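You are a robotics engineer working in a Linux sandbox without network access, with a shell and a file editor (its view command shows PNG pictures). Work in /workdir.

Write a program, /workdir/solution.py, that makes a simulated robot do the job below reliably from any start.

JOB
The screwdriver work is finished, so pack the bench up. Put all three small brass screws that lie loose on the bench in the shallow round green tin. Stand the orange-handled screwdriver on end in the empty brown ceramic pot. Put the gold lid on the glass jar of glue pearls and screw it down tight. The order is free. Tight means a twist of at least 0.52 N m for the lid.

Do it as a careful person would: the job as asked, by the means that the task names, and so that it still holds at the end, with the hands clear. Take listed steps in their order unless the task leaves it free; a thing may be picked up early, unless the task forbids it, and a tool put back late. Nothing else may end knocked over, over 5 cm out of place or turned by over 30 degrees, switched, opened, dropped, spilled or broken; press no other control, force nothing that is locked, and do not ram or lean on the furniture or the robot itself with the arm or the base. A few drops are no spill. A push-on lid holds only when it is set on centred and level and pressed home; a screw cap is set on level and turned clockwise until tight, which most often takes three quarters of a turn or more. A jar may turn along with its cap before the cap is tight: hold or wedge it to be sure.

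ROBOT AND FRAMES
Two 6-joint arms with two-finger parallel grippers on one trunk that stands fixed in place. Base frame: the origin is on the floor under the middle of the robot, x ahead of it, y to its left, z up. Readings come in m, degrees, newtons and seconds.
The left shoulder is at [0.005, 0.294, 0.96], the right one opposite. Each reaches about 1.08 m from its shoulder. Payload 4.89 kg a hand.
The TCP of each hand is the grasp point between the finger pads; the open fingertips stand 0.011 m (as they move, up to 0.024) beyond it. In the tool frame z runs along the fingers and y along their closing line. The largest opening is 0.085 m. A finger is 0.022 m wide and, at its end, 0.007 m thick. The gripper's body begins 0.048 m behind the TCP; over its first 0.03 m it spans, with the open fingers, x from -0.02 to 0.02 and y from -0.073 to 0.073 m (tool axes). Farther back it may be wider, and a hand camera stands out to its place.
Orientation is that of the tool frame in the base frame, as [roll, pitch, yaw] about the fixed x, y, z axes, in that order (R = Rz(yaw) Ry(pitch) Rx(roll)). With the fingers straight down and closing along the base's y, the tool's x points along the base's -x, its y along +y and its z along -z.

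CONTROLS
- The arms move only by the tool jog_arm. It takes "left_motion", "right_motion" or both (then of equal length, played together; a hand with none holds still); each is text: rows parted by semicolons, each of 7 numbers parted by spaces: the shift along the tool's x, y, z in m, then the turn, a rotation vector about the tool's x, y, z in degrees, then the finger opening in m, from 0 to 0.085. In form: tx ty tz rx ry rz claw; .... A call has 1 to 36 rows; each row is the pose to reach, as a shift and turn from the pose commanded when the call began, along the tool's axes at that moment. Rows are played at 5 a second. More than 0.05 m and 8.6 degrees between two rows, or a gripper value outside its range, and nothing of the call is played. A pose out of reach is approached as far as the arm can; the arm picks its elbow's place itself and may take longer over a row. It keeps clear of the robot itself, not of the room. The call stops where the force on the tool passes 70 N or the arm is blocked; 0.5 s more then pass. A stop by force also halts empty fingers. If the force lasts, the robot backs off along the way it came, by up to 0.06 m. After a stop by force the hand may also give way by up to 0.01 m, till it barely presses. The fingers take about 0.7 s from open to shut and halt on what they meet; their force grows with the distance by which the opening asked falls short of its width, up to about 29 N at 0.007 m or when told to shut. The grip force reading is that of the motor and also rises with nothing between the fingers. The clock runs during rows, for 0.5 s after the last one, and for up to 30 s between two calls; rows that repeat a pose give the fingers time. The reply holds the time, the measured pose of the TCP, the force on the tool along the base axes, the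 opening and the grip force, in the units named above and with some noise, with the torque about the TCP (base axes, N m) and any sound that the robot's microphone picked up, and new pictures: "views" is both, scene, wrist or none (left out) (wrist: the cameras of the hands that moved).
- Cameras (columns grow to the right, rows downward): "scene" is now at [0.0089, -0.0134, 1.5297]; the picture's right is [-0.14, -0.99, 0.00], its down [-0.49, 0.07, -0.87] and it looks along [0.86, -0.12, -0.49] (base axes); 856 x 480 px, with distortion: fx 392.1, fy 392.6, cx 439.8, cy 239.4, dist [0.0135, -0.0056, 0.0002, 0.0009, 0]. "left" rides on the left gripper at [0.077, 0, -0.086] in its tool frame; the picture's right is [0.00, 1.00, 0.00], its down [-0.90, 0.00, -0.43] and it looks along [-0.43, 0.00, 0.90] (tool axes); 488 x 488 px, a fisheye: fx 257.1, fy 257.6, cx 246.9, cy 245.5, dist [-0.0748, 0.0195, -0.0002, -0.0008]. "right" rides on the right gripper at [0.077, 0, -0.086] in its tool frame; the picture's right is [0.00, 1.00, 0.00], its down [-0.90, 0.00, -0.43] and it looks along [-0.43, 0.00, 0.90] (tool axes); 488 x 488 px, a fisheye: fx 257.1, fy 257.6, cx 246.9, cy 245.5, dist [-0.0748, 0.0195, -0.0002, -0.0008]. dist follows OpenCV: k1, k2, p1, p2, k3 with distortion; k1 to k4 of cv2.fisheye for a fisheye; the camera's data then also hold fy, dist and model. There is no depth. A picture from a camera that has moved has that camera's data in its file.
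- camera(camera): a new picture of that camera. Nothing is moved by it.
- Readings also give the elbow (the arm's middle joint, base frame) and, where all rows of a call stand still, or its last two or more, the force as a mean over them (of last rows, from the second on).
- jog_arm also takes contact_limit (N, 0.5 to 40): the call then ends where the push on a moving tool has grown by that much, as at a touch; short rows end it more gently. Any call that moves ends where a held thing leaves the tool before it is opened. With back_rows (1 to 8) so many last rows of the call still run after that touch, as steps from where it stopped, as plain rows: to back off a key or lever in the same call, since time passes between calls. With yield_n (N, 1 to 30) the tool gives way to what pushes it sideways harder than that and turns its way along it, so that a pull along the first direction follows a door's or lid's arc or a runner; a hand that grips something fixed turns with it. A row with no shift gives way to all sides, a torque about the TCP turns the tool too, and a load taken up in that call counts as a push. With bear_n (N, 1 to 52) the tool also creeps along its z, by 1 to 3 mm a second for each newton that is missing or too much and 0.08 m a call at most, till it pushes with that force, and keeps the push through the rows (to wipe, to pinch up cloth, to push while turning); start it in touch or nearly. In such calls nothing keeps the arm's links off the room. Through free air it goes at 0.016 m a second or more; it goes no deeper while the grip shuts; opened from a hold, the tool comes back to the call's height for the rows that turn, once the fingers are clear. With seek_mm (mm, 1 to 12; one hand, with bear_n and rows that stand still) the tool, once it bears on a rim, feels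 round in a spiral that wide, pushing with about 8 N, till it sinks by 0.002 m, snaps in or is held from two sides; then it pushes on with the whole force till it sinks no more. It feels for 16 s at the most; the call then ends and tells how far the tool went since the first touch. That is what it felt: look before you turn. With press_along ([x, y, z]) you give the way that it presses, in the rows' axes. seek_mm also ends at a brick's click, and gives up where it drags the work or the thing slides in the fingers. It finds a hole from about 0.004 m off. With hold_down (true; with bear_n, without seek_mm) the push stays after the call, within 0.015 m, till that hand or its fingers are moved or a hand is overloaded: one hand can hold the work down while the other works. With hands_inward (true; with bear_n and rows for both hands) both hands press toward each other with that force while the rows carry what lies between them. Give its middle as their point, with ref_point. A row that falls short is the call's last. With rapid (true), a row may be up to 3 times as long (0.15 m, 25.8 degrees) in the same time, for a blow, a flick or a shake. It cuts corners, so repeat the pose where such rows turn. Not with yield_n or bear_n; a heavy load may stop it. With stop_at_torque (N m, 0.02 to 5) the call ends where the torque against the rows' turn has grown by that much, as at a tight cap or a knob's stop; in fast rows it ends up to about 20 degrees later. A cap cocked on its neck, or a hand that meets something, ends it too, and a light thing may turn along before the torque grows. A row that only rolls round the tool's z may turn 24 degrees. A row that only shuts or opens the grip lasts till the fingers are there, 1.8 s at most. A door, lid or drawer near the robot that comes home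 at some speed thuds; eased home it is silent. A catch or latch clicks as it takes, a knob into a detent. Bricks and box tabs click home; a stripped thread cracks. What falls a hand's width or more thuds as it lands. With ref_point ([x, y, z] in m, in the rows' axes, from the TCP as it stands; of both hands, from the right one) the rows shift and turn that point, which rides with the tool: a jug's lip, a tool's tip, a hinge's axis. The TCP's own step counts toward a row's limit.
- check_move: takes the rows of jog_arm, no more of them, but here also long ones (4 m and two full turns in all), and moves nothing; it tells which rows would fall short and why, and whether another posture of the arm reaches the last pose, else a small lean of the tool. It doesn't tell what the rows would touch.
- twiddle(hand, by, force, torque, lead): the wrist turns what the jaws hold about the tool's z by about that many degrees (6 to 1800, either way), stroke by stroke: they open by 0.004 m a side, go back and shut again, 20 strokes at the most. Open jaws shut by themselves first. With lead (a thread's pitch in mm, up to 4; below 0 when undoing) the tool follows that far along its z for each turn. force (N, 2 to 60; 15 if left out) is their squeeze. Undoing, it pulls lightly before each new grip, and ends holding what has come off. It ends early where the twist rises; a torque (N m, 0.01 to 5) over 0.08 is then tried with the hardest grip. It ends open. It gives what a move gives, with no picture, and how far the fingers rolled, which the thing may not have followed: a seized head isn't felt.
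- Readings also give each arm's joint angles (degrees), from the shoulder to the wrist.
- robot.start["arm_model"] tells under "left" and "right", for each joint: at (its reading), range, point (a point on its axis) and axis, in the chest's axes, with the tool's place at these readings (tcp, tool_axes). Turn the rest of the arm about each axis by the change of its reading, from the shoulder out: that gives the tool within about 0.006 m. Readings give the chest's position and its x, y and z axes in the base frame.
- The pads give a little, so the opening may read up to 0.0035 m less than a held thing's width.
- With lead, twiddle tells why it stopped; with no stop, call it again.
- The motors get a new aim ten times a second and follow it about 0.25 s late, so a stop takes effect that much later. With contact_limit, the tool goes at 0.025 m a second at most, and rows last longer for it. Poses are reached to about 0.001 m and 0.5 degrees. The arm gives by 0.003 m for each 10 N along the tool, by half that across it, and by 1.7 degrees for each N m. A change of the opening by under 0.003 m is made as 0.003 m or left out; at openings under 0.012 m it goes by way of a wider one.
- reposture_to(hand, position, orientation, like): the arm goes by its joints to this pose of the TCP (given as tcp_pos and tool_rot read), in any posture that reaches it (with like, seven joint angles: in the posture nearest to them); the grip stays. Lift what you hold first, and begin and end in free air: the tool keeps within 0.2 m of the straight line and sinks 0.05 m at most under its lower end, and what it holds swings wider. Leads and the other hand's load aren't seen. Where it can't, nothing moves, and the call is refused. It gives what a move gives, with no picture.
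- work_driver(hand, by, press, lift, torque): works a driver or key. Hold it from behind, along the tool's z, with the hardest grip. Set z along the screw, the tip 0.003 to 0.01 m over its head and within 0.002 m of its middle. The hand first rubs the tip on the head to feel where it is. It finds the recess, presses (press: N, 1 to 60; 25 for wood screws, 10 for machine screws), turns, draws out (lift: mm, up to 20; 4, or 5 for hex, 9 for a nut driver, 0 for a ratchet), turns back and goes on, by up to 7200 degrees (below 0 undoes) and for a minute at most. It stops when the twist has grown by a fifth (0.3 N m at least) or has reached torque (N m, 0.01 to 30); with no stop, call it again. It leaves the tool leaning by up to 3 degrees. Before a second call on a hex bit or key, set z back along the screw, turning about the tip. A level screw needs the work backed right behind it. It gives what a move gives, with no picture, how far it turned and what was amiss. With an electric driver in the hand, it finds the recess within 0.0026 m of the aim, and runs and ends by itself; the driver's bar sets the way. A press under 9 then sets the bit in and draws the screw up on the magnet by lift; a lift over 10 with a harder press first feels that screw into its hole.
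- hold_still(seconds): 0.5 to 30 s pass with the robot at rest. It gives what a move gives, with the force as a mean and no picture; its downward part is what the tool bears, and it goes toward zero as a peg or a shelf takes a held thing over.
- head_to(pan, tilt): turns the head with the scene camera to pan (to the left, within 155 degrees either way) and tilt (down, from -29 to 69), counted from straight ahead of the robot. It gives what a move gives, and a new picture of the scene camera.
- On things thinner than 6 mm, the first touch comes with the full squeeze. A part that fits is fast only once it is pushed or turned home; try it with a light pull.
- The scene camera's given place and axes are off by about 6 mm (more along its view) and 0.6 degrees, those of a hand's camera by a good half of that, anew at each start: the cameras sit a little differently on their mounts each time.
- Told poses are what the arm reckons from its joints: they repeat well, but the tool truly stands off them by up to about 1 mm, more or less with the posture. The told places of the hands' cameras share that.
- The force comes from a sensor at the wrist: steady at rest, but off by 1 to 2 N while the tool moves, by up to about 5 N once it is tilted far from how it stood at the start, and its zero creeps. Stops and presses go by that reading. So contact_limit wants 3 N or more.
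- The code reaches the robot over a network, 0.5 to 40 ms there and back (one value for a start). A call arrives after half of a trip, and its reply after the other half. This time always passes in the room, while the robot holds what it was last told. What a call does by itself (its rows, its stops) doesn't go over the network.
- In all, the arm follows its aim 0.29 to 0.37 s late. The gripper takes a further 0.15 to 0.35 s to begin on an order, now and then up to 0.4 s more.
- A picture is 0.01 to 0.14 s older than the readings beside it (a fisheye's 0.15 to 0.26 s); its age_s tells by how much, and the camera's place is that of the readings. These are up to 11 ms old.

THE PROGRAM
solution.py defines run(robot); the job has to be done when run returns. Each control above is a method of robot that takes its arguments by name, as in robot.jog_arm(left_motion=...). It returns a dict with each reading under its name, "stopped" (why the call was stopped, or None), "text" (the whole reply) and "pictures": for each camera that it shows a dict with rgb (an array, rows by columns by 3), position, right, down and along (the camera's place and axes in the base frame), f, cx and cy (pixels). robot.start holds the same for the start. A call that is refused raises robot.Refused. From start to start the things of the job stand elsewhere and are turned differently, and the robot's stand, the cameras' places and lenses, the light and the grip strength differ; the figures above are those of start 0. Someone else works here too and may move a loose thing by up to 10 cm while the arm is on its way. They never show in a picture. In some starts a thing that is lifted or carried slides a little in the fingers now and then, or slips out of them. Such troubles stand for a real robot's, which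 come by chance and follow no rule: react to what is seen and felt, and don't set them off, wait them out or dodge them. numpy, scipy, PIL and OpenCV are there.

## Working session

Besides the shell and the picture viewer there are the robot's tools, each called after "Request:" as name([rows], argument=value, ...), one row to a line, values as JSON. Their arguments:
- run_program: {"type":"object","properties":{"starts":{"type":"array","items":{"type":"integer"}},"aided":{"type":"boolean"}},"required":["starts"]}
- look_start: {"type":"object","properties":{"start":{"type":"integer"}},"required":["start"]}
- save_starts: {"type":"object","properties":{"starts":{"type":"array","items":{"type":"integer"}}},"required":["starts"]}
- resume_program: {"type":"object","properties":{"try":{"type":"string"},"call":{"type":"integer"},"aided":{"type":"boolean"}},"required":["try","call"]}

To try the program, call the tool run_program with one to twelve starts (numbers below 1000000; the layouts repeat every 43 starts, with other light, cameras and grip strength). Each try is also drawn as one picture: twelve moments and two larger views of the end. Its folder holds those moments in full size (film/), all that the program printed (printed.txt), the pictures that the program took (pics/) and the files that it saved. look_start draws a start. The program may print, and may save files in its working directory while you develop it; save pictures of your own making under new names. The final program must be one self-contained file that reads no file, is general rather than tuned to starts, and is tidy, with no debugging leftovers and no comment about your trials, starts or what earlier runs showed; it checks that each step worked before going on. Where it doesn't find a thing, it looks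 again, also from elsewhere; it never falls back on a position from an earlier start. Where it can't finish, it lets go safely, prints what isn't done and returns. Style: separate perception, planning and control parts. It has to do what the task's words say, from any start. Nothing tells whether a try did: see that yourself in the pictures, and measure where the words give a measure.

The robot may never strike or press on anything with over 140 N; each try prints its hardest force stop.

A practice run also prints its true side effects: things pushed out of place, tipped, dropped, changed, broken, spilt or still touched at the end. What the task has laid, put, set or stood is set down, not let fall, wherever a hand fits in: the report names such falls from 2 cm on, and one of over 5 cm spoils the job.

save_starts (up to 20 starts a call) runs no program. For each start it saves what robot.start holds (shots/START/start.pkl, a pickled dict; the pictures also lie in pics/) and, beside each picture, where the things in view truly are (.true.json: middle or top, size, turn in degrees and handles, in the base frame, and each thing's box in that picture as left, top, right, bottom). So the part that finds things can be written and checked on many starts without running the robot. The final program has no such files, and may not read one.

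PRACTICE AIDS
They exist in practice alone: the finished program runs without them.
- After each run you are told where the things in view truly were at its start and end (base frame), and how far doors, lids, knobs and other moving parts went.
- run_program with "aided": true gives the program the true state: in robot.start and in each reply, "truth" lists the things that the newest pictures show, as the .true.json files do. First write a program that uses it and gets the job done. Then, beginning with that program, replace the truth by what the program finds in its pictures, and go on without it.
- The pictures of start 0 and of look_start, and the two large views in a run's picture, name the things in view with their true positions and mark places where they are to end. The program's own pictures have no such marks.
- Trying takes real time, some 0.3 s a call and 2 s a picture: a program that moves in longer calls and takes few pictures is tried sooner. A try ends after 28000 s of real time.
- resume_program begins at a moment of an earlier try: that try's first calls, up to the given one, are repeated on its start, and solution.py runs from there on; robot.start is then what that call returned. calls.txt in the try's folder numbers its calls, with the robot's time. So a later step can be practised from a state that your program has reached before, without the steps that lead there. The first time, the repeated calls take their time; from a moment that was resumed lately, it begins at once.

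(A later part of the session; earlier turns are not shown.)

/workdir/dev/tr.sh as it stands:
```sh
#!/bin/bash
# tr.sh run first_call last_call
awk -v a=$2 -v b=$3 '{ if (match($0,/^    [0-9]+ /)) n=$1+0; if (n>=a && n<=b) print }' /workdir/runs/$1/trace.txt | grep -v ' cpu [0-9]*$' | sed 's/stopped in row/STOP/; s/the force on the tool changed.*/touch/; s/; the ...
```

Request:
run_program(starts=[14,7,8,10,11,13,15,16,18,19,20,22], aided=true)

```text
start 14: the program ran to its end; ended at 440 s after 163 calls; force stops 0; side effects: none; picture: runs/026_start14/film.png
truly, at the start (base frame, m): green tin middle [0.754, -0.39, 0.945], turned 70.0 degrees; cross screwdriver middle [0.791, -0.086, 0.95], turned -8.0 degrees; brush jar middle [0.772, -0.252, 0.977], turned -92.0 degrees; jar of glue pearls middle [0.738, 0.067, 0.989], turned -137.0 degrees
truly, at the end (base frame, m): green tin middle [0.754, -0.39, 0.945], turned 70.0 degrees; spare capstan middle [0.736, -0.397, 0.944], turned 18.0 degrees; cross screwdriver middle [0.763, -0.252, 1.04], turned 155.0 degrees; brush jar middle [0.772, -0.253, 0.977], turned -93.0 degrees; jar of glue pearls middle [0.738, 0.067, 0.989], turned -137.0 degrees
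truly, parts that move: glue pot switch turns from -14 (shut) to 14 (open) degrees: -14 at the start, -14 to -14 on the way, -14 at the end; jacket thermometer needle turns from 0 (shut) to 270 (open) degrees: 0 at the start, 0 to 0 on the way, 0 at the end; kitchen scale tare button slides from 0 (shut) to 2 (open) mm: -0 at the start, -0 to -0 on the way, -0 at the end
calls 163 time 439.6 cpu 63

start 7: the program ran to its end; ended at 612 s after 219 calls; force stops 0; side effects: none; picture: runs/026_start7/film.png
truly, at the start (base frame, m): green tin middle [0.898, -0.501, 0.945], turned -4.0 degrees; cross screwdriver middle [0.76, 0.01, 0.95], turned -90.0 degrees; brush jar middle [0.78, -0.236, 0.977], turned 82.0 degrees; jar of glue pearls middle [0.844, 0.055, 0.989], turned -6.0 degrees
truly, at the end (base frame, m): green tin middle [0.898, -0.502, 0.945], turned -4.0 degrees; cross screwdriver middle [0.774, -0.231, 1.04], turned 147.0 degrees; brush jar middle [0.78, -0.236, 0.977], turned 84.0 degrees; jar of glue pearls middle [0.844, 0.054, 0.989], turned -10.0 degrees
truly, parts that move: glue pot switch turns from -14 (shut) to 14 (open) degrees: -14 at the start, -14 to -14 on the way, -14 at the end; jacket thermometer needle turns from 0 (shut) to 270 (open) degrees: 0 at the start, 0 to 0 on the way, 0 at the end; kitchen scale tare button slides from 0 (shut) to 2 (open) mm: -0 at the start, -0 to -0 on the way, -0 at the end; liner thermometer needle turns from 0 (shut) to 270 (open) degrees: 0 at the start, 0 to 0 on the way, 0 at the end
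Trouble: the jar did not come to rest at the height where it should.
calls 219 time 612.2 cpu 111

start 8: the program ran to its end; ended at 1217 s after 351 calls; force stops 0; side effects: none; picture: runs/026_start8/film.png
truly, at the start (base frame, m): green tin middle [0.744, -0.464, 0.945], turned 100.0 degrees; spare capstan middle [0.652, -0.11, 0.94], turned -109.0 degrees; cross screwdriver middle [0.661, 0.135, 0.95], turned -79.0 degrees; brush jar middle [0.68, -0.199, 0.977], turned 137.0 degrees; jar of glue pearls middle [0.797, 0.116, 0.989], turned -98.0 degrees; lid middle [0.77, 0.25, 0.942], turned -90.0 degrees
truly, at the end (base frame, m): green tin middle [0.743, -0.464, 0.945], turned 100.0 degrees; spare capstan middle [0.735, -0.479, 0.944], turned 55.0 degrees; cross screwdriver middle [0.674, -0.288, 1.04], turned 160.0 degrees; brush jar middle [0.689, -0.287, 0.977], turned 136.0 degrees; jar of glue pearls middle [0.797, 0.117, 0.989], turned -98.0 degrees
truly, parts that move: glue pot switch turns from -14 (shut) to 14 (open) degrees: -14 at the start, -14 to -14 on the way, -14 at the end; kitchen scale tare button slides from 0 (shut) to 2 (open) mm: -0 at the start, -0 to -0 on the way, -0 at the end; jacket thermometer needle turns from 0 (shut) to 270 (open) degrees: 0 at the start, 0 to 0 on the way, 0 at the end; liner thermometer needle turns from 0 (shut) to 270 (open) degrees: 0 at the start, 0 to 0 on the way, 0 at the end
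Trouble: the pot does not show where it was expected.
Trouble: the screwdriver has missed the pot.
Trouble: the screwdriver has missed the pot.
Trouble: the screwdriver has missed the pot.
Trouble: the screwdriver has missed the pot.
calls 351 time 1216.8 cpu 245

start 10: the program ran to its end; ended at 560 s after 196 calls; force stops 0; side effects: none; picture: runs/026_start10/film.png
truly, at the start (base frame, m): spare capstan middle [0.677, -0.257, 0.94], turned 170.0 degrees; green tin middle [0.764, -0.442, 0.945], turned -167.0 degrees; spare capstan middle [0.723, -0.224, 0.94], turned 1.0 degrees; cross screwdriver middle [0.656, -0.049, 0.95], turned 81.0 degrees; brush jar middle [0.822, -0.163, 0.977], turned 82.0 degrees; jar of glue pearls middle [0.763, 0.333, 0.989], turned -165.0 degrees; lid middle [0.77, 0.25, 0.942], turned -90.0 degrees
truly, at the end (base frame, m): green tin middle [0.764, -0.442, 0.945], turned -167.0 degrees; cross screwdriver middle [0.824, -0.169, 1.04], turned -81.0 degrees; brush jar middle [0.822, -0.164, 0.977], turned 83.0 degrees; jar of glue pearls middle [0.761, 0.334, 0.989], turned -165.0 degrees
truly, parts that move: glue pot switch turns from -14 (shut) to 14 (open) degrees: -14 at the start, -14 to -14 on the way, -14 at the end; kitchen scale tare button slides from 0 (shut) to 2 (open) mm: -0 at the start, -0 to -0 on the way, -0 at the end; jacket thermometer needle turns from 0 (shut) to 270 (open) degrees: 0 at the start, 0 to 0 on the way, 0 at the end
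Trouble: the screw does not show where it was expected.
calls 196 time 559.9 cpu 115

start 11: the program ran to its end; ended at 458 s after 170 calls; force stops 0; side effects: none; picture: runs/026_start11/film.png
truly, at the start (base frame, m): green tin middle [0.792, -0.357, 0.945], turned 99.0 degrees; cross screwdriver middle [0.669, 0.018, 0.95], turned 108.0 degrees; brush jar middle [0.784, 0.079, 0.977], turned 12.0 degrees; jar of glue pearls middle [0.779, 0.173, 0.989], turned -3.0 degrees
truly, at the end (base frame, m): green tin middle [0.792, -0.357, 0.945], turned 99.0 degrees; cross screwdriver middle [0.776, 0.057, 1.038], turned -108.0 degrees; brush jar middle [0.784, 0.079, 0.977], turned 12.0 degrees; jar of glue pearls middle [0.779, 0.171, 0.989], turned -5.0 degrees
truly, parts that move: glue pot switch turns from -14 (shut) to 14 (open) degrees: -14 at the start, -14 to -14 on the way, -14 at the end; kitchen scale tare button slides from 0 (shut) to 2 (open) mm: -0 at the start, -0 to -0 on the way, -0 at the end; jacket thermometer needle turns from 0 (shut) to 270 (open) degrees: 0 at the start, 0 to 0 on the way, 0 at the end
calls 170 time 458.1 cpu 69

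start 13: the program ran to its end; ended at 1214 s after 382 calls; force stops 0; side effects: screwdriver on the floor; screwdriver was dropped, not set down; picture: runs/026_start13/film.png
truly, at the start (base frame, m): spare capstan middle [0.854, 0.048, 0.94], turned 109.0 degrees; green tin middle [0.739, -0.489, 0.945], turned 177.0 degrees; spare capstan middle [0.783, -0.116, 0.94], turned 31.0 degrees; cross screwdriver middle [0.68, 0.054, 0.95], turned -97.0 degrees; brush jar middle [0.812, -0.221, 0.977], turned 37.0 degrees; jar of glue pearls middle [0.84, 0.338, 0.989], turned -174.0 degrees
truly, at the end (base frame, m): spare capstan middle [0.72, -0.488, 0.944], turned 6.0 degrees; green tin middle [0.74, -0.49, 0.945], turned 178.0 degrees; spare capstan middle [0.76, -0.49, 0.944], turned -171.0 degrees; spare capstan middle [0.737, -0.503, 0.944], turned 79.0 degrees; cross screwdriver middle [0.486, 0.066, 0.016], turned -33.0 degrees; brush jar middle [0.812, -0.221, 0.977], turned 37.0 degrees; jar of glue pearls middle [0.841, 0.337, 0.989], turned -175.0 degrees
truly, parts that move: kitchen scale tare button slides from 0 (shut) to 2 (open) mm: -0 at the start, -0 to -0 on the way, -0 at the end; glue pot switch turns from -14 (shut) to 14 (open) degrees: -14 at the start, -14 to -14 on the way, -14 at the end; jacket thermometer needle turns from 0 (shut) to 270 (open) degrees: 0 at the start, 0 to 0 on the way, 0 at the end; white piano key one turns from 0 (shut) to 2 (open) degrees: -0 at the start, -0 to -0 on the way, -0 at the end; liner thermometer needle turns from 0 (shut) to 270 (open) degrees: 0 at the start, 0 to 0 on the way, 0 at the end
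Trouble: the screwdriver has missed the pot.
Trouble: the screwdriver has missed the pot.
Trouble: the screwdriver slipped out of the fingers.
Trouble: the screwdriver slipped out of the fingers.
Trouble: the screwdriver has missed the pot.
Trouble: the screwdriver slipped out of the fingers.
Trouble: the screwdriver was not found.
Trouble: the screwdriver was not found.
Not done: the screwdriver does not stand in the pot.
calls 382 time 1214.3 cpu 286

start 15: the program ran to its end; ended at 1126 s after 393 calls; force stops 0; side effects: screwdriver on the floor; picture: runs/026_start15/film.png
truly, at the start (base frame, m): green tin middle [0.771, -0.422, 0.945], turned 45.0 degrees; spare capstan middle [0.65, -0.374, 0.94], turned 119.0 degrees; spare capstan middle [0.603, 0.084, 0.94], turned -153.0 degrees; cross screwdriver middle [0.667, 0.043, 0.95], turned 97.0 degrees; brush jar middle [0.754, -0.042, 0.977], turned 82.0 degrees; jar of glue pearls middle [0.774, 0.124, 0.989], turned 81.0 degrees
truly, at the end (base frame, m): spare capstan middle [0.793, -0.424, 0.941], turned -145.0 degrees; green tin middle [0.771, -0.422, 0.945], turned 45.0 degrees; spare capstan middle [0.77, -0.439, 0.944], turned 100.0 degrees; spare capstan middle [0.769, -0.406, 0.944], turned -83.0 degrees; cross screwdriver middle [0.41, -0.107, 0.013], turned 150.0 degrees; brush jar middle [0.754, -0.042, 0.977], turned 82.0 degrees; jar of glue pearls middle [0.775, 0.122, 0.989], turned 82.0 degrees
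truly, parts that move: glue pot switch turns from -14 (shut) to 14 (open) degrees: -14 at the start, -14 to -14 on the way, -14 at the end; kitchen scale tare button slides from 0 (shut) to 2 (open) mm: -0 at the start, -0 to -0 on the way, -0 at the end; jacket thermometer needle turns from 0 (shut) to 270 (open) degrees: 0 at the start, 0 to 0 on the way, 0 at the end; liner thermometer needle turns from 0 (shut) to 270 (open) degrees: 0 at the start, 0 to 0 on the way, 0 at the end
Trouble: the fingers met something on their way to the jar.
Trouble: the screwdriver slipped out of the fingers.
Trouble: the screwdriver was not found.
Trouble: the screwdriver was not found.
Trouble: the screwdriver was not found.
Trouble: the screwdriver was not found.
Trouble: the screwdriver was not found.
Trouble: the screwdriver was not found.
Trouble: the screwdriver was not found.
Not done: the screwdriver does not stand in the pot.
calls 393 time 1126.0 cpu 301

start 16: the program ran to its end; ended at 646 s after 238 calls; force stops 0; side effects: none; picture: runs/026_start16/film.png
truly, at the start (base frame, m): green tin middle [0.828, -0.293, 0.945], turned -7.0 degrees; spare capstan middle [0.655, -0.341, 0.94], turned 31.0 degrees; spare capstan middle [0.652, 0.147, 0.94], turned 78.0 degrees; cross screwdriver middle [0.71, 0.11, 0.95], turned -90.0 degrees; brush jar middle [0.786, 0.097, 0.977], turned -68.0 degrees; jar of glue pearls middle [0.79, 0.192, 0.989], turned 90.0 degrees
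truly, at the end (base frame, m): spare capstan middle [0.838, -0.275, 0.944], turned -120.0 degrees; green tin middle [0.828, -0.292, 0.945], turned -7.0 degrees; cross screwdriver middle [0.779, 0.103, 1.04], turned 175.0 degrees; brush jar middle [0.786, 0.097, 0.977], turned -68.0 degrees; jar of glue pearls middle [0.791, 0.193, 0.989], turned 85.0 degrees
truly, parts that move: kitchen scale tare button slides from 0 (shut) to 2 (open) mm: -0 at the start, -0 to -0 on the way, -0 at the end; glue pot switch turns from -14 (shut) to 14 (open) degrees: -14 at the start, -14 to -14 on the way, -14 at the end; jacket thermometer needle turns from 0 (shut) to 270 (open) degrees: 0 at the start, 0 to 0 on the way, 0 at the end
Trouble: the screw does not show where it was expected.
calls 238 time 645.7 cpu 120

start 18: the program ran to its end; ended at 650 s after 235 calls; force stops 0; side effects: none; picture: runs/026_start18/film.png
truly, at the start (base frame, m): green tin middle [0.872, -0.534, 0.945], turned 76.0 degrees; spare capstan middle [0.853, -0.452, 0.94], turned -126.0 degrees; cross screwdriver middle [0.699, 0.036, 0.95], turned -94.0 degrees; brush jar middle [0.889, -0.24, 0.977], turned 6.0 degrees; jar of glue pearls middle [0.858, 0.017, 0.989], turned 111.0 degrees
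truly, at the end (base frame, m): spare capstan middle [0.877, -0.55, 0.944], turned -90.0 degrees; green tin middle [0.877, -0.534, 0.945], turned 76.0 degrees; cross screwdriver middle [0.893, -0.245, 1.04], turned 128.0 degrees; brush jar middle [0.89, -0.24, 0.977], turned 7.0 degrees; jar of glue pearls middle [0.859, 0.017, 0.989], turned 109.0 degrees
truly, parts that move: jacket thermometer needle turns from 0 (shut) to 270 (open) degrees: 0 at the start, 0 to 0 on the way, 0 at the end; kitchen scale tare button slides from 0 (shut) to 2 (open) mm: -0 at the start, -0 to -0 on the way, -0 at the end; glue pot switch turns from -14 (shut) to 14 (open) degrees: -14 at the start, -14 to -14 on the way, -14 at the end
Trouble: the screw does not show where it was expected.
calls 235 time 650.5 cpu 115

start 19: the program ran to its end; ended at 1499 s after 469 calls; force stops 0; side effects: none; picture: runs/026_start19/film.png
truly, at the start (base frame, m): spare capstan middle [0.646, 0.011, 0.94], turned -80.0 degrees; green tin middle [0.799, -0.48, 0.945], turned -114.0 degrees; spare capstan middle [0.685, -0.281, 0.94], turned -148.0 degrees; spare capstan middle [0.667, -0.233, 0.94], turned 137.0 degrees; cross screwdriver middle [0.71, 0.06, 0.95], turned -90.0 degrees; brush jar middle [0.797, -0.063, 0.977], turned -139.0 degrees; jar of glue pearls middle [0.819, 0.337, 0.989], turned -159.0 degrees
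truly, at the end (base frame, m): spare capstan middle [0.793, -0.461, 0.943], turned -53.0 degrees; green tin middle [0.799, -0.48, 0.945], turned -114.0 degrees; spare capstan middle [0.814, -0.474, 0.944], turned -158.0 degrees; spare capstan middle [0.783, -0.486, 0.944], turned 20.0 degrees; cross screwdriver middle [0.724, 0.062, 0.95], turned -87.0 degrees; brush jar middle [0.797, -0.063, 0.977], turned -139.0 degrees; jar of glue pearls middle [0.819, 0.337, 0.989], turned -160.0 degrees
truly, parts that move: glue pot switch turns from -14 (shut) to 14 (open) degrees: -14 at the start, -14 to -14 on the way, -14 at the end; kitchen scale tare button slides from 0 (shut) to 2 (open) mm: -0 at the start, -0 to -0 on the way, -0 at the end; jacket thermometer needle turns from 0 (shut) to 270 (open) degrees: 0 at the start, 0 to 0 on the way, 0 at the end
Trouble: the screwdriver has missed the pot.
Trouble: the screwdriver has missed the pot.
Trouble: the screwdriver has missed the pot.
Trouble: the screwdriver has missed the pot.
Trouble: the screwdriver has missed the pot.
Trouble: the screwdriver has missed the pot.
Trouble: the screwdriver has missed the pot.
Trouble: the screwdriver has missed the pot.
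Not done: the screwdriver does not stand in the pot.
calls 469 time 1498.7 cpu 318

start 20: the program ran to its end; ended at 1546 s after 576 calls; force stops 0; side effects: none; picture: runs/026_start20/film.png
truly, at the start (base frame, m): green tin middle [0.756, -0.123, 0.945], turned 103.0 degrees; spare capstan middle [0.597, 0.013, 0.94], turned 111.0 degrees; cross screwdriver middle [0.667, 0.154, 0.95], turned -104.0 degrees; brush jar middle [0.718, -0.001, 0.977], turned 168.0 degrees; jar of glue pearls middle [0.774, 0.185, 0.989], turned -5.0 degrees
truly, at the end (base frame, m): spare capstan middle [0.696, -0.247, 0.949], turned 60.0 degrees; green tin middle [0.756, -0.122, 0.945], turned 103.0 degrees; spare capstan middle [0.77, -0.111, 0.943], turned -163.0 degrees; spare capstan middle [0.745, -0.133, 0.944], turned 42.0 degrees; cross screwdriver middle [0.719, -0.014, 1.041], turned -81.0 degrees; brush jar middle [0.718, -0.002, 0.977], turned 168.0 degrees; jar of glue pearls middle [0.774, 0.184, 0.989], turned -6.0 degrees; green tape strip middle [0.627, -0.897, 0.99], turned -90.0 degrees
truly, parts that move: glue pot switch turns from -14 (shut) to 14 (open) degrees: -14 at the start, -14 to -14 on the way, -14 at the end; kitchen scale tare button slides from 0 (shut) to 2 (open) mm: -0 at the start, -0 to -0 on the way, -0 at the end; jacket thermometer needle turns from 0 (shut) to 270 (open) degrees: 0 at the start, 0 to 0 on the way, 0 at the end; white piano key one turns from 0 (shut) to 2 (open) degrees: -0 at the start, -0 to -0 on the way, -0 at the end; white piano key three turns from 0 (shut) to 2 (open) degrees: -0 at the start, -0 to -0 on the way, -0 at the end; white piano key four turns from 0 (shut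) to 2 (open) degrees: -0 at the start, -0 to -0 on the way, -0 at the end; liner thermometer needle turns from 0 (shut) to 270 (open) degrees: 0 at the start, 0 to 0 on the way, 0 at the end
Trouble: the screw slipped out of the fingers.
Trouble: no further screw was found.
Trouble: no further screw was found.
Trouble: no further screw was found.
Trouble: the lid does not find its seat on the jar.
Trouble: the screwdriver slipped out of the fingers.
Trouble: no further screw was found.
Trouble: no further screw was found.
Trouble: no further screw was found.
Trouble: no further screw was found.
Not done: the screws are not all in the tin.
calls 576 time 1545.5 cpu 395

start 22: the program ran to its end; ended at 769 s after 286 calls; force stops 0; side effects: none; picture: runs/026_start22/film.png
truly, at the start (base frame, m): green tin middle [0.777, -0.402, 0.945], turned -21.0 degrees; cross screwdriver middle [0.68, -0.097, 0.95], turned -122.0 degrees; brush jar middle [0.829, 0.113, 0.977], turned -70.0 degrees; jar of glue pearls middle [0.836, 0.346, 0.989], turned -30.0 degrees
truly, at the end (base frame, m): green tin middle [0.777, -0.402, 0.945], turned -21.0 degrees; cross screwdriver middle [0.832, 0.099, 1.041], turned -77.0 degrees; brush jar middle [0.829, 0.113, 0.977], turned -70.0 degrees; jar of glue pearls middle [0.837, 0.345, 0.989], turned -31.0 degrees
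truly, parts that move: glue pot switch turns from -14 (shut) to 14 (open) degrees: -14 at the start, -14 to -14 on the way, -14 at the end; kitchen scale tare button slides from 0 (shut) to 2 (open) mm: -0 at the start, -0 to -0 on the way, -0 at the end; jacket thermometer needle turns from 0 (shut) to 270 (open) degrees: 0 at the start, 0 to 0 on the way, 0 at the end; white piano key one turns from 0 (shut) to 2 (open) degrees: -0 at the start, -0 to -0 on the way, -0 at the end
Trouble: the screw slipped out of the fingers.
Trouble: the screw slipped out of the fingers.
calls 286 time 769.0 cpu 155
```

```bash
cd /workdir; python3 dev/brief.py 026 | cut -c1-420
```

```text
== 026_start7
  tin0/0; tin1/132; tin2/265; tin3/425; jar h60 l18 r0 c5.3; move jar; jar h60 l18 r0 c5.3; jar h60 l18 r0 c5.1; 
  !! call 87 pic 19: the jar did not come to rest at the height where it should
   jar h60 l18 r0 c5.3; move jar; jar h60 l18 r0 c5.3; jar h60 l18 r0 c5.1; lid h50 l24 r0 c9.2; lid h40 l24 r0 c9.1; seat1230; twist 0.73; move jar; jar h60 l18 r0 c5.3; jar h60 l18 r0 c5.1; b350; b2; c516; grip 32
== 026_start8
  tin0/0; tin1/109; tin2/245; screw h148 l0 r0 c1.6; tin3/394; seat1216; twist 0.75; b415; 
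  !! call 156 pic 24: the pot does not show where it was expected {'screw': [([0.762, -0.458, 0.941], 149), ([0.735, -0.479, 0.944], 9), ([0.746, -0.446, 0.943], 62)], 'tin': [([0.743, -0.464, 0.945], 0)], 'screwdriver': [([0.679, -0.219, 1.142], 90)], 'pot': [([0.689, -0.286, 0.977], 0)], 'jar': [([0.797, 0.117, 0.989], 0)], 'lid': [([0.797, 0.117, 
   c0; c0; c0; c0; c0; c6; c5; c0; c2; b375; b127; 
  !! call 194 pic 36: the screwdriver has missed the pot
   c0; c0; c0; c0; c0; c0; c4; c7; c9; b374; b160; 
  !! call 232 pic 48: the screwdriver has missed the pot
   c0; c0; c0; c0; c1; c3; c4; c5; c1; b366; b142; 
  !! call 270 pic 60: the screwdriver has missed the pot
   c0; c0; c0; c0; c1; c1; c7; c4; c2; b364; b122; 
  !! call 309 pic 72: the screwdriver has missed the pot
   c0; c0; c0; c0; c0; c2; c6; c2; c3; b366; b119; c455; grip 32
== 026_start10
  tin0/0; screw p10 fit0.94 e46; 
  !! call 35 pic 11: the screw does not show where it was expected {'screw': [([0.725, -0.283, 0.939], 62), ([0.841, -0.08, 0.94], 0), ([0.723, -0.224, 0.94], 0)], 'tin': [([0.764, -0.442, 0.945], 0)], 'screwdriver': [([0.656, -0.049, 0.95], 0)], 'pot': [([0.822, -0.163, 0.977], 0)], 'jar': [([0.763, 0.333, 0.989], 0)]}
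   
  !! call 37 pic 12: the screw does not show where it was expected {'screw': [([0.725, -0.283, 0.939], 62), ([0.841, -0.08, 0.94], 0), ([0.723, -0.224, 0.94], 0)], 'tin': [([0.764, -0.442, 0.945], 0)], 'screwdriver': [([0.656, -0.049, 0.95], 0)], 'pot': [([0.822, -0.163, 0.977], 0)], 'jar': [([0.763, 0.333, 0.989], 0)]}
   tin0/0; tin1/129; tin2/270; screw h-66 l0 r0 c1.7; screw h-70 l0 r0 c1.6; LOAD screw pic 30  [-3.  0. -2.] tilt 9; tin3/454; seat1208; twist 0.73; b366; b28; c490; grip 32
== 026_start11
  tin0/0; tin1/112; LOAD screw pic 14  [ 3. -0. -0.] tilt 0; tin2/258; screw h13 l8 r0 c1.8; tin3/431; seat1214; twist 0.72; b351; b0; c582; grip 34
== 026_start13
  tin0/0; LOAD screw pic 11  [-4.  1. -1.] tilt 12; tin1/138; screw h90 l16 r-5 c1.7; tin2/291; screw h31 l0 r0 c1.7; tin3/469; move jar; seat1220; twist 0.78; move jar; b340; b122; 
  !! call 178 pic 27: the screwdriver has missed the pot
   c0; c0; c0; c0; c0; c1; c6; c26; c2; b352; b134; 
  !! call 214 pic 39: the screwdriver has missed the pot
   c0; c0; c0; c0; c0; c0; c21; c48; c17; 
  !! call 247 pic 49: the screwdriver slipped out of the fingers
   c0; c0; c0; c0; c0; c1; c35; c4; c1; 
  !! call 275 pic 59: the screwdriver slipped out of the fingers
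   c0; c0; c0; c0; c0; c0; c39; c7; c0; b344; b151; 
  !! call 308 pic 71: the screwdriver has missed the pot
   c0; c0; c0; c1; c0; c1; c7; c25; c1; 
  !! call 342 pic 81: the screwdriver slipped out of the fingers
   c0; c0; c0; c0; c0; c1; c18; c43; c11; 
  !! call 362 pic 90: the screwdriver was not found
   c0; c0; c0; c0; c0; c0; c40; c10; c1; 
  !! call 382 pic 99: the screwdriver was not found
   grip 39
== 026_start14
  tin0/0; tin1/138; LOAD screw pic 14  [-2. -0. -3.] tilt 3; tin2/268; screw h-112 l-8 r5 c1.7; screw h-127 l-8 r0 c1.6; tin4/494; seat1288; twist 0.75; driver h-8 l-15 r10 c2.0; driver h-6 l-15 r10 c1.7; b418; b15; c359; grip 39
== 026_start15
  tin0/0; tin1/138; tin2/274; screw h110 l0 r0 c1.7; screw h108 l0 r0 c1.6; LOAD screw pic 17  [-3. -1. -1.] tilt 3; tin3/381; seat1297; seat1224; seat1286; seat1212; 
  !! call 159 pic 21: the fingers met something on their way to the jar
   
  !! call 161 pic 21: the fingers met something on their way to the jar
   move jar; twist 0.77; move jar; 
  !! call 253 pic 35: the screwdriver slipped out of the fingers
   c0; c2; c0; c2; c1; c0; c0; c11; c1; 
  !! call 273 pic 44: the screwdriver was not found
   c0; c0; c3; c6; c44; c61; c14; c69; c2; 
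  !! call 293 pic 53: the screwdriver was not found
   c0; c2; c3; c4; c34; c1; c81; c39; c1; 
  !! call 313 pic 62: the screwdriver was not found
   c0; c0; c0; c7; c76; c3; c38; c51; c3; 
  !! call 333 pic 71: the screwdriver was not found
   c0; c2; c0; c5; c3; c0; c1; c9; c1; 
  !! call 353 pic 80: the screwdriver was not found
   c0; c1; c1; c1; c37; c58; c15; c65; c5; 
  !! call 373 pic 89: the screwdriver was not found
   c0; c5; c2; c3; c36; c0; c79; c63; c1; 
  !! call 393 pic 98: the screwdriver was not found
   grip 32
== 026_start16
  tin0/0; 
  !! call 35 pic 11: the screw does not show where it was expected {'screw': [([0.838, 0.01, 0.94], 0), ([0.717, -0.305, 0.94], 9), ([0.652, 0.147, 0.94], 0)], 'tin': [([0.828, -0.293, 0.945], 0)], 'screwdriver': [([0.71, 0.11, 0.95], 0)], 'pot': [([0.786, 0.097, 0.977], 0)], 'jar': [([0.79, 0.192, 0.989], 0)]}
   
  !! call 37 pic 12: the screw does not show where it was expected {'screw': [([0.838, 0.01, 0.94], 0), ([0.717, -0.305, 0.94], 9), ([0.652, 0.147, 0.94], 0)], 'tin': [([0.828, -0.293, 0.945], 0)], 'screwdriver': [([0.71, 0.11, 0.95], 0)], 'pot': [([0.786, 0.097, 0.977], 0)], 'jar': [([0.79, 0.192, 0.989], 0)]}
   tin0/0; tin1/101; LOAD screw pic 27  [ 1. -1. -3.] tilt 13; tin2/239; tin3/395; move jar; lid h-10 l-12 r0 c2.4; lid h-10 l-12 r0 c2.3; seat1286; seat1203; twist 0.72; move jar; driver h-82 l-23 r22 c3.6; driver h-83 l-23 r22 c3.4; b305; b0; c525; grip 30
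== 026_start18
  tin0/0; screw p10 fit0.93 e47; 
  !! call 35 pic 11: the screw does not show where it was expected {'screw': [([0.929, -0.304, 0.938], 115), ([0.853, -0.452, 0.94], 0), ([0.731, -0.228, 0.94], 0)], 'tin': [([0.872, -0.534, 0.945], 0)], 'screwdriver': [([0.699, 0.036, 0.95], 0)], 'pot': [([0.889, -0.24, 0.977], 0)], 'jar': [([0.858, 0.017, 0.989], 0)]}
   
  !! call 37 pic 12: the screw does not show where it was expected {'screw': [([0.929, -0.304, 0.938], 115), ([0.853, -0.452, 0.94], 0), ([0.731, -0.228, 0.94], 0)], 'tin': [([0.872, -0.534, 0.945], 0)], 'screwdriver': [([0.699, 0.036, 0.95], 0)], 'pot': [([0.889, -0.24, 0.977], 0)], 'jar': [([0.858, 0.017, 0.989], 0)]}
   tin0/0; tin1/146; screw p26 fit0.86 e4; LOAD screw pic 27  [ 3.  1. -2.] tilt 2; tin2/302; screw h-16 l8 r0 c1.9; screw h-17 l8 r0 c1.7; tin3/450; jar h-30 l12 r0 c2.5; jar h-30 l12 r0 c2.5; move jar; jar h-30 l12 r0 c2.5; jar p32 fit0.73 e4; jar h-30 l12 r0 c2.3; lid p33 fit0.76 e4; LOAD lid pic 34  [ 3. -1. -1.] tilt 0; seat1293; seat1210; jar p35 fit0.74 e4; jar p36 fit0.76 e4; twist 0.75; move jar; jar h-30 l1
== 026_start19
  tin0/0; tin1/134; tin2/262; screw h103 l0 r0 c1.6; tin3/429; move jar; seat1297; seat1213; seat1215; twist 0.75; move jar; b361; b138; 
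  !! call 210 pic 27: the screwdriver has missed the pot
   c0; c0; c0; c11; c0; c28; c0; c47; c3; b365; b178; 
  !! call 246 pic 39: the screwdriver has missed the pot
   c0; c7; c8; c3; c0; c1; c0; c45; c0; b359; b166; 
  !! call 282 pic 51: the screwdriver has missed the pot
   c0; c2; c31; c3; c0; c0; c0; c58; c2; b356; pot p62 fit0.54 e1; b154; 
  !! call 318 pic 63: the screwdriver has missed the pot
   c0; c3; c15; c1; c0; c19; c0; c81; c1; b362; b145; 
  !! call 354 pic 75: the screwdriver has missed the pot
   c0; c0; c0; c5; c0; c102; c0; c40; c2; b358; b168; 
  !! call 390 pic 87: the screwdriver has missed the pot
   c0; c7; c6; c3; c0; c0; c0; c47; c1; b363; b193; 
  !! call 426 pic 99: the screwdriver has missed the pot
   c0; c1; c20; c1; c0; c0; c0; c61; c1; b350; pot p110 fit0.53 e1; b142; 
  !! call 463 pic 111: the screwdriver has missed the pot
   grip 39
== 026_start20
  tin0/0; 
  !! call 35 pic 10: the screw slipped out of the fingers
   tin0/0; tin1/128; LOAD screw pic 25  [-1. -1. -3.] tilt 11; tin2/266; 
  !! call 94 pic 27: the screw does not show where it was expected {'screw': [([0.696, -0.247, 0.949], 88), ([0.77, -0.111, 0.943], 62), ([0.745, -0.133, 0.944], 9)], 'tin': [([0.756, -0.122, 0.945], 0)], 'screwdriver': [([0.667, 0.154, 0.95], 0)], 'pot': [([0.718, -0.001, 0.977], 0)], 'jar': [([0.774, 0.185, 0.989], 0)]}
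   
  !! call 96 pic 28: the screw does not show where it was expected {'screw': [([0.696, -0.247, 0.949], 88), ([0.77, -0.111, 0.943], 62), ([0.745, -0.133, 0.944], 9)], 'tin': [([0.756, -0.122, 0.945], 0)], 'screwdriver': [([0.667, 0.154, 0.95], 0)], 'pot': [([0.718, -0.001, 0.977], 0)], 'jar': [([0.774, 0.185, 0.989], 0)]}
   
  !! call 98 pic 29: the screw does not show where it was expected {'screw': [([0.696, -0.247, 0.949], 88), ([0.745, -0.133, 0.944], 9)], 'tin': [([0.756, -0.122, 0.945], 0)], 'screwdriver': [([0.667, 0.154, 0.95], 0)], 'pot': [([0.718, -0.001, 0.977], 0)], 'jar': [([0.774, 0.185, 0.989], 0)]}
   tin2/260; 
  !! call 123 pic 40: the screw does not show where it was expected {'screw': [([0.696, -0.247, 0.949], 88), ([0.77, -0.111, 0.943], 62), ([0.745, -0.133, 0.944], 9)], 'tin': [([0.756, -0.122, 0.945], 0)], 'screwdriver': [([0.667, 0.154, 0.95], 0)], 'pot': [([0.718, -0.001, 0.977], 0)], 'jar': [([0.774, 0.185, 0.989], 0)]}
   tin2/261; 
  !! call 148 pic 51: the screw does not show where it was expected {'screw': [([0.696, -0.247, 0.949], 88), ([0.77, -0.111, 0.943], 62), ([0.745, -0.133, 0.944], 9)], 'tin': [([0.756, -0.122, 0.945], 0)], 'screwdriver': [([0.667, 0.154, 0.95], 0)], 'pot': [([0.718, -0.001, 0.977], 0)], 'jar': [([0.774, 0.185, 0.989], 0)]}
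   seat1285; seat1281; seat1284; seat1274; seat1283; seat1273; seat1272; seat1258; seat1280; seat1285; 
  !! call 344 pic 62: the lid does not find its seat on the jar
   seat1289; seat1205; twist 0.72; 
  !! call 461 pic 76: the screwdriver slipped out of the fingers
   c0; c3; c0; c23; c2; c0; c0; c117; c11; b365; b89; c433; tin2/269; 
  !! call 500 pic 91: the screw does not show where it was expected {'screw': [([0.696, -0.247, 0.949], 88), ([0.77, -0.111, 0.943], 62), ([0.745, -0.133, 0.944], 9)], 'tin': [([0.756, -0.122, 0.945], 0)], 'screwdriver': [([0.719, -0.014, 1.041], 86)], 'pot': [([0.718, -0.002, 0.977], 0)], 'jar': [([0.774, 0.184, 0.989], 0)]}
   c718; c876; c795; c996; c711; c0; c1062; c1017; c911; tin2/269; 
  !! call 525 pic 102: the screw does not show where it was expected {'screw': [([0.696, -0.247, 0.949], 88), ([0.77, -0.111, 0.943], 62), ([0.745, -0.133, 0.944], 9)], 'tin': [([0.756, -0.122, 0.945], 0)], 'screwdriver': [([0.719, -0.014, 1.041], 86)], 'pot': [([0.718, -0.002, 0.977], 0)], 'jar': [([0.774, 0.184, 0.989], 0)]}
   tin2/265; 
  !! call 550 pic 113: the screw does not show where it was expected {'screw': [([0.696, -0.247, 0.949], 88), ([0.77, -0.111, 0.943], 62), ([0.745, -0.133, 0.944], 9)], 'tin': [([0.756, -0.122, 0.945], 0)], 'screwdriver': [([0.719, -0.014, 1.041], 86)], 'pot': [([0.718, -0.002, 0.977], 0)], 'jar': [([0.774, 0.184, 0.989], 0)]}
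   c791; c0; c805; c1040; c873; c443; c1044; c1095; c839; tin2/268; 
  !! call 575 pic 124: the screw does not show where it was expected {'screw': [([0.696, -0.247, 0.949], 88), ([0.77, -0.111, 0.943], 62), ([0.745, -0.133, 0.944], 9)], 'tin': [([0.756, -0.122, 0.945], 0)], 'screwdriver': [([0.719, -0.014, 1.041], 86)], 'pot': [([0.718, -0.002, 0.977], 0)], 'jar': [([0.774, 0.184, 0.989], 0)]}
   grip 27
== 026_start22
  tin0/0; screw h35 l32 r0 c1.8; 
  !! call 37 pic 10: the screw slipped out of the fingers
   tin0/0; 
  !! call 72 pic 21: the screw slipped out of the fingers
   tin0/0; LOAD screw pic 33  [-3. -1. -1.] tilt 17; tin1/136; LOAD screw pic 36  [-4.  1. -1.] tilt 53; tin2/259; tin3/455; move jar; LOAD lid pic 43  [3. 1. 0.] tilt 0; seat1291; seat1290; seat1210; twist 0.76; move jar; jar p46 fit0.54 e2; b363; b107; c433; grip 32
```

```bash
cd /workdir && dev/tr.sh 026_start15 244 256 230; echo; dev/tr.sh 026_start20 452 464 230; echo; dev/tr.sh 026_start13 160 184 230
```

```text
    244 596s l jog 9  (0.7750 0.1226 0.1448 h-80 l0 r0) w0.0829 [0.1, -0.5, -0.1] g0 Tz -0.01 
  -> left (0.6686 0.0423 0.0277 h94 l-25 r0) o0.055 cost 0.7
    245 602s l jog 31  (0.6665 0.0672 0.0819 h94 l-25 r0) w0.0549 [0.1, -0.2, 0.5] g0 Tz 0.03 
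    246 camera left pic 35
  -> screwdriver (0.6685 0.0405 h95) fit 0.75 err (1 -2) z0.015 yaw-1 tilt0
  -> left (0.6686 0.0393 0.0277 h95 l-25 r0) o0.055 cost 0.0
    247 607s l jog 4  (0.6668 0.0643 0.0820 h96 l-25 r0) w0.0549 [-0.1, -0.1, 0.3] g0 Tz 0.05 
    248 612s l jog 22 c (0.6684 0.0392 0.0279 h95 l-25 r0) w0.0549 [-0.3, -0.2, 0.6] g0 Tz 0.06 
    249 614s l jog 3  (0.6684 0.0393 0.0280 h95 l-25 r0) w0.0273 [-0.9, 0.1, 0.9] g30 Tz 0.07 
    250 615s l jog 5  (0.6669 0.0511 0.0529 h95 l-25 r0) w0.0273 [0.0, 0.0, -0.7] g30 Tz 0.02 
    251 617s l jog 21  (0.6386 0.0685 0.1673 h96 l-25 r0) w0.0000 [-0.6, -0.2, 0.1] g25 Tz 0.06 STOP 7 (left hand): the held thing left the tool
    252 619s l jog 3  (0.6388 0.0686 0.1670 h96 l-25 r0) w0.0399 [-0.1, -0.2, 0.5] g0 Tz 0.04 heard: thud, thud, thud, thud
    253 622s l jog 9  (0.6361 0.0944 0.2217 h96 l-25 r0) w0.0399 [0.2, -0.1, 0.3] g0 Tz 0.03 
!! place the screwdriver slipped out of the fingers 
!! stand_driver the screwdriver slipped out of the fingers 
    254 628s l jog 22  (0.7766 0.2809 0.2443 h-30 l0 r0) w0.0851 [-0.6, -0.5, 0.2] g0 Tz 0.0 
    255 camera left pic 36
    256 631s l jog 15  (0.7860 0.1662 0.2434 h-110 l0 r0) w0.0851 [-0.2, -0.2, -0.1] g0 Tz -0.01 

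    452 1105s r rep 1 hpol (0.4171 -0.6156 0.3197 h0 l0 r0) w0.0853 [0.5, 0.2, 0.4] g0 Tz -0.01 
  -> left (0.6673 0.1532 0.0273 h-103 l-25 r0) o0.055 cost 0.3
    453 1111s l jog 22  (0.6604 0.1281 0.0806 h-103 l-25 r0) w0.0551 [2.1, 1.7, 1.6] g0 Tz 0.09 
    454 camera left pic 76
  -> screwdriver (0.6685 0.1570 h-103) fit 0.74 err (1 3) z0.015 yaw+1 tilt0
  -> left (0.6688 0.1582 0.0273 h-103 l-25 r0) o0.055 cost 0.0
    455 1115s l jog 4  (0.6630 0.1334 0.0815 h-103 l-25 r0) w0.0551 [2.4, 0.6, 2.0] g0 Tz 0.12 
    456 1120s l jog 22 c (0.6691 0.1584 0.0271 h-103 l-25 r0) w0.0551 [1.8, 1.9, 1.5] g0 Tz 0.08 
    457 1122s l jog 3  (0.6690 0.1584 0.0270 h-103 l-25 r0) w0.0273 [1.9, 1.4, 1.3] g27 Tz 0.11 
    458 1124s l jog 5  (0.6658 0.1470 0.0531 h-103 l-25 r0) w0.0273 [2.2, 1.7, 0.2] g27 Tz 0.09 
    459 1126s l jog 36  (0.6396 0.1589 0.1524 h-103 l-25 r0) w0.0000 [3.0, 1.8, 2.3] g22 Tz 0.14 STOP 6 (left hand): the held thing left the tool
    460 1127s l jog 3  (0.6396 0.1589 0.1525 h-103 l-25 r0) w0.0400 [2.8, 1.6, 2.0] g0 Tz 0.13 
    461 1130s l jog 9  (0.6341 0.1339 0.2067 h-103 l-25 r0) w0.0400 [2.6, 1.7, 1.6] g0 Tz 0.11 
!! place the screwdriver slipped out of the fingers 
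!! stand_driver the screwdriver slipped out of the fingers 
    462 1134s l jog 14  (0.7768 0.2814 0.2433 h-30 l0 r0) w0.0853 [0.9, 0.9, 2.1] g0 Tz 0.04 
    463 camera left pic 77
    464 1139s l jog 19  (0.8461 0.1826 0.2300 h-140 l-12 r0) w0.0853 [1.8, 0.5, 1.3] g0 Tz 0.04 

    160 413s l jog 22 c (0.6943 0.2998 0.0854 h-80 l0 r0) w0.0852 [-0.5, -0.4, -0.1] g0 Tz -0.02 
    161 416s l jog 3  (0.6941 0.2998 0.0855 h-80 l0 r0) w0.0677 [-0.7, -0.3, -0.1] g39 Tz -0.01 
    162 417s l jog 3  (0.6943 0.2998 0.0999 h-80 l0 r0) w0.0677 [-0.3, -0.5, -2.7] g39 Tz -0.02 
    163 420s l jog 11  (0.8405 0.3346 0.1004 h-80 l0 r0) w0.0677 [-0.7, -0.2, -1.5] g39 Tz 0.0 
    164 422s l jog 15 c (0.8412 0.3342 0.0857 h-80 l0 r0) w0.0677 [-0.4, -0.2, -2.2] g39 Tz -0.03 STOP 7 (left hand): touch
    165 423s l jog 3  (0.8413 0.3343 0.0857 h-80 l0 r0) w0.0852 [-0.5, 0.0, -0.1] g0 Tz -0.02 
    166 426s l jog 9  (0.8403 0.3343 0.1457 h-80 l0 r0) w0.0852 [-0.1, 0.0, -0.3] g0 Tz -0.02 
  -> left (0.6792 0.0532 0.0279 h-97 l-25 r0) o0.055 cost 0.2
    167 429s l jog 15  (0.6771 0.0282 0.0819 h-97 l-25 r0) w0.0553 [0.3, -0.4, -0.1] g0 Tz 0.04 
    168 camera left pic 25
  -> screwdriver (0.6800 0.0535 h-96) fit 0.78 err (0 -0) z0.015 yaw+0 tilt0
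  -> left (0.6801 0.0547 0.0279 h-97 l-25 r0) o0.055 cost 0.0
    169 433s l jog 4  (0.6773 0.0293 0.0819 h-97 l-25 r0) w0.0553 [0.4, -0.3, 0.0] g0 Tz 0.02 
    170 438s l jog 22 c (0.6798 0.0541 0.0285 h-97 l-25 r0) w0.0553 [1.2, -0.6, 0.4] g0 Tz 0.1 
    171 440s l jog 3  (0.6797 0.0539 0.0288 h-97 l-25 r0) w0.0272 [0.9, -1.0, 0.3] g39 Tz 0.06 
    172 441s l jog 5  (0.6782 0.0426 0.0540 h-97 l-25 r0) w0.0272 [0.7, -0.6, -1.3] g38 Tz 0.05 
    173 449s l jog 35  (0.8117 -0.2285 0.2024 h-79 l65 r-1) w0.0272 [-5.8, 2.6, -5.3] g39 Tz 0.64 
    174 camera left pic 26
  LOAD screwdriver pic 26 true-expected in tool mm [ 0.  0. -1.] tilt 90
  ORANGE butt 340 1.00
  -> pot (0.8129 -0.2229 h0) fit 0.74 err (1 -2) z0.042 yaw-37 tilt0
    175 451s l jog 4  (0.8111 -0.2104 0.2029 h-80 l65 r0) w0.0272 [-5.8, 2.2, -5.5] g39 Tz 0.65 
    176 457s l jog 33 c (0.8107 -0.2099 0.1057 h-79 l65 r-1) w0.0272 [-5.8, 2.2, -4.0] g39 Tz 0.67 STOP 27 (left hand): touch
    177 camera left pic 27
  LOAD screwdriver pic 27 true-expected in tool mm [-0.  1.  0.] tilt 90
  ORANGE butt 122 1.00
    178 459s l jog 8  (0.8106 -0.2101 0.2022 h-80 l65 r0) w0.0272 [-5.8, 3.0, -5.5] g39 Tz 0.6 
!! place the screwdriver has missed the pot 
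!! stand_driver the screwdriver has missed the pot 
    179 484s l jog 35 c (0.6803 0.0543 0.0540 h-97 l-25 r0) w0.0272 [0.4, -0.5, -0.9] g39 Tz 0.03 
    180 487s l jog 18 c (0.6800 0.0540 0.0283 h-97 l-25 r0) w0.0272 [0.8, -1.1, 0.4] g39 Tz 0.07 STOP 11 (left hand): touch
    181 488s l jog 3  (0.6800 0.0540 0.0283 h-97 l-25 r0) w0.0399 [0.8, -0.7, 0.3] g0 Tz 0.07 
    182 491s l jog 9  (0.6763 0.0293 0.0821 h-97 l-25 r0) w0.0399 [0.6, -0.3, -0.4] g0 Tz 0.04 
    183 495s l jog 16  (0.7651 0.3818 0.2441 h-30 l0 r0) w0.0848 [0.1, -0.1, -0.3] g0 Tz 0.0 
    184 camera left pic 28
```

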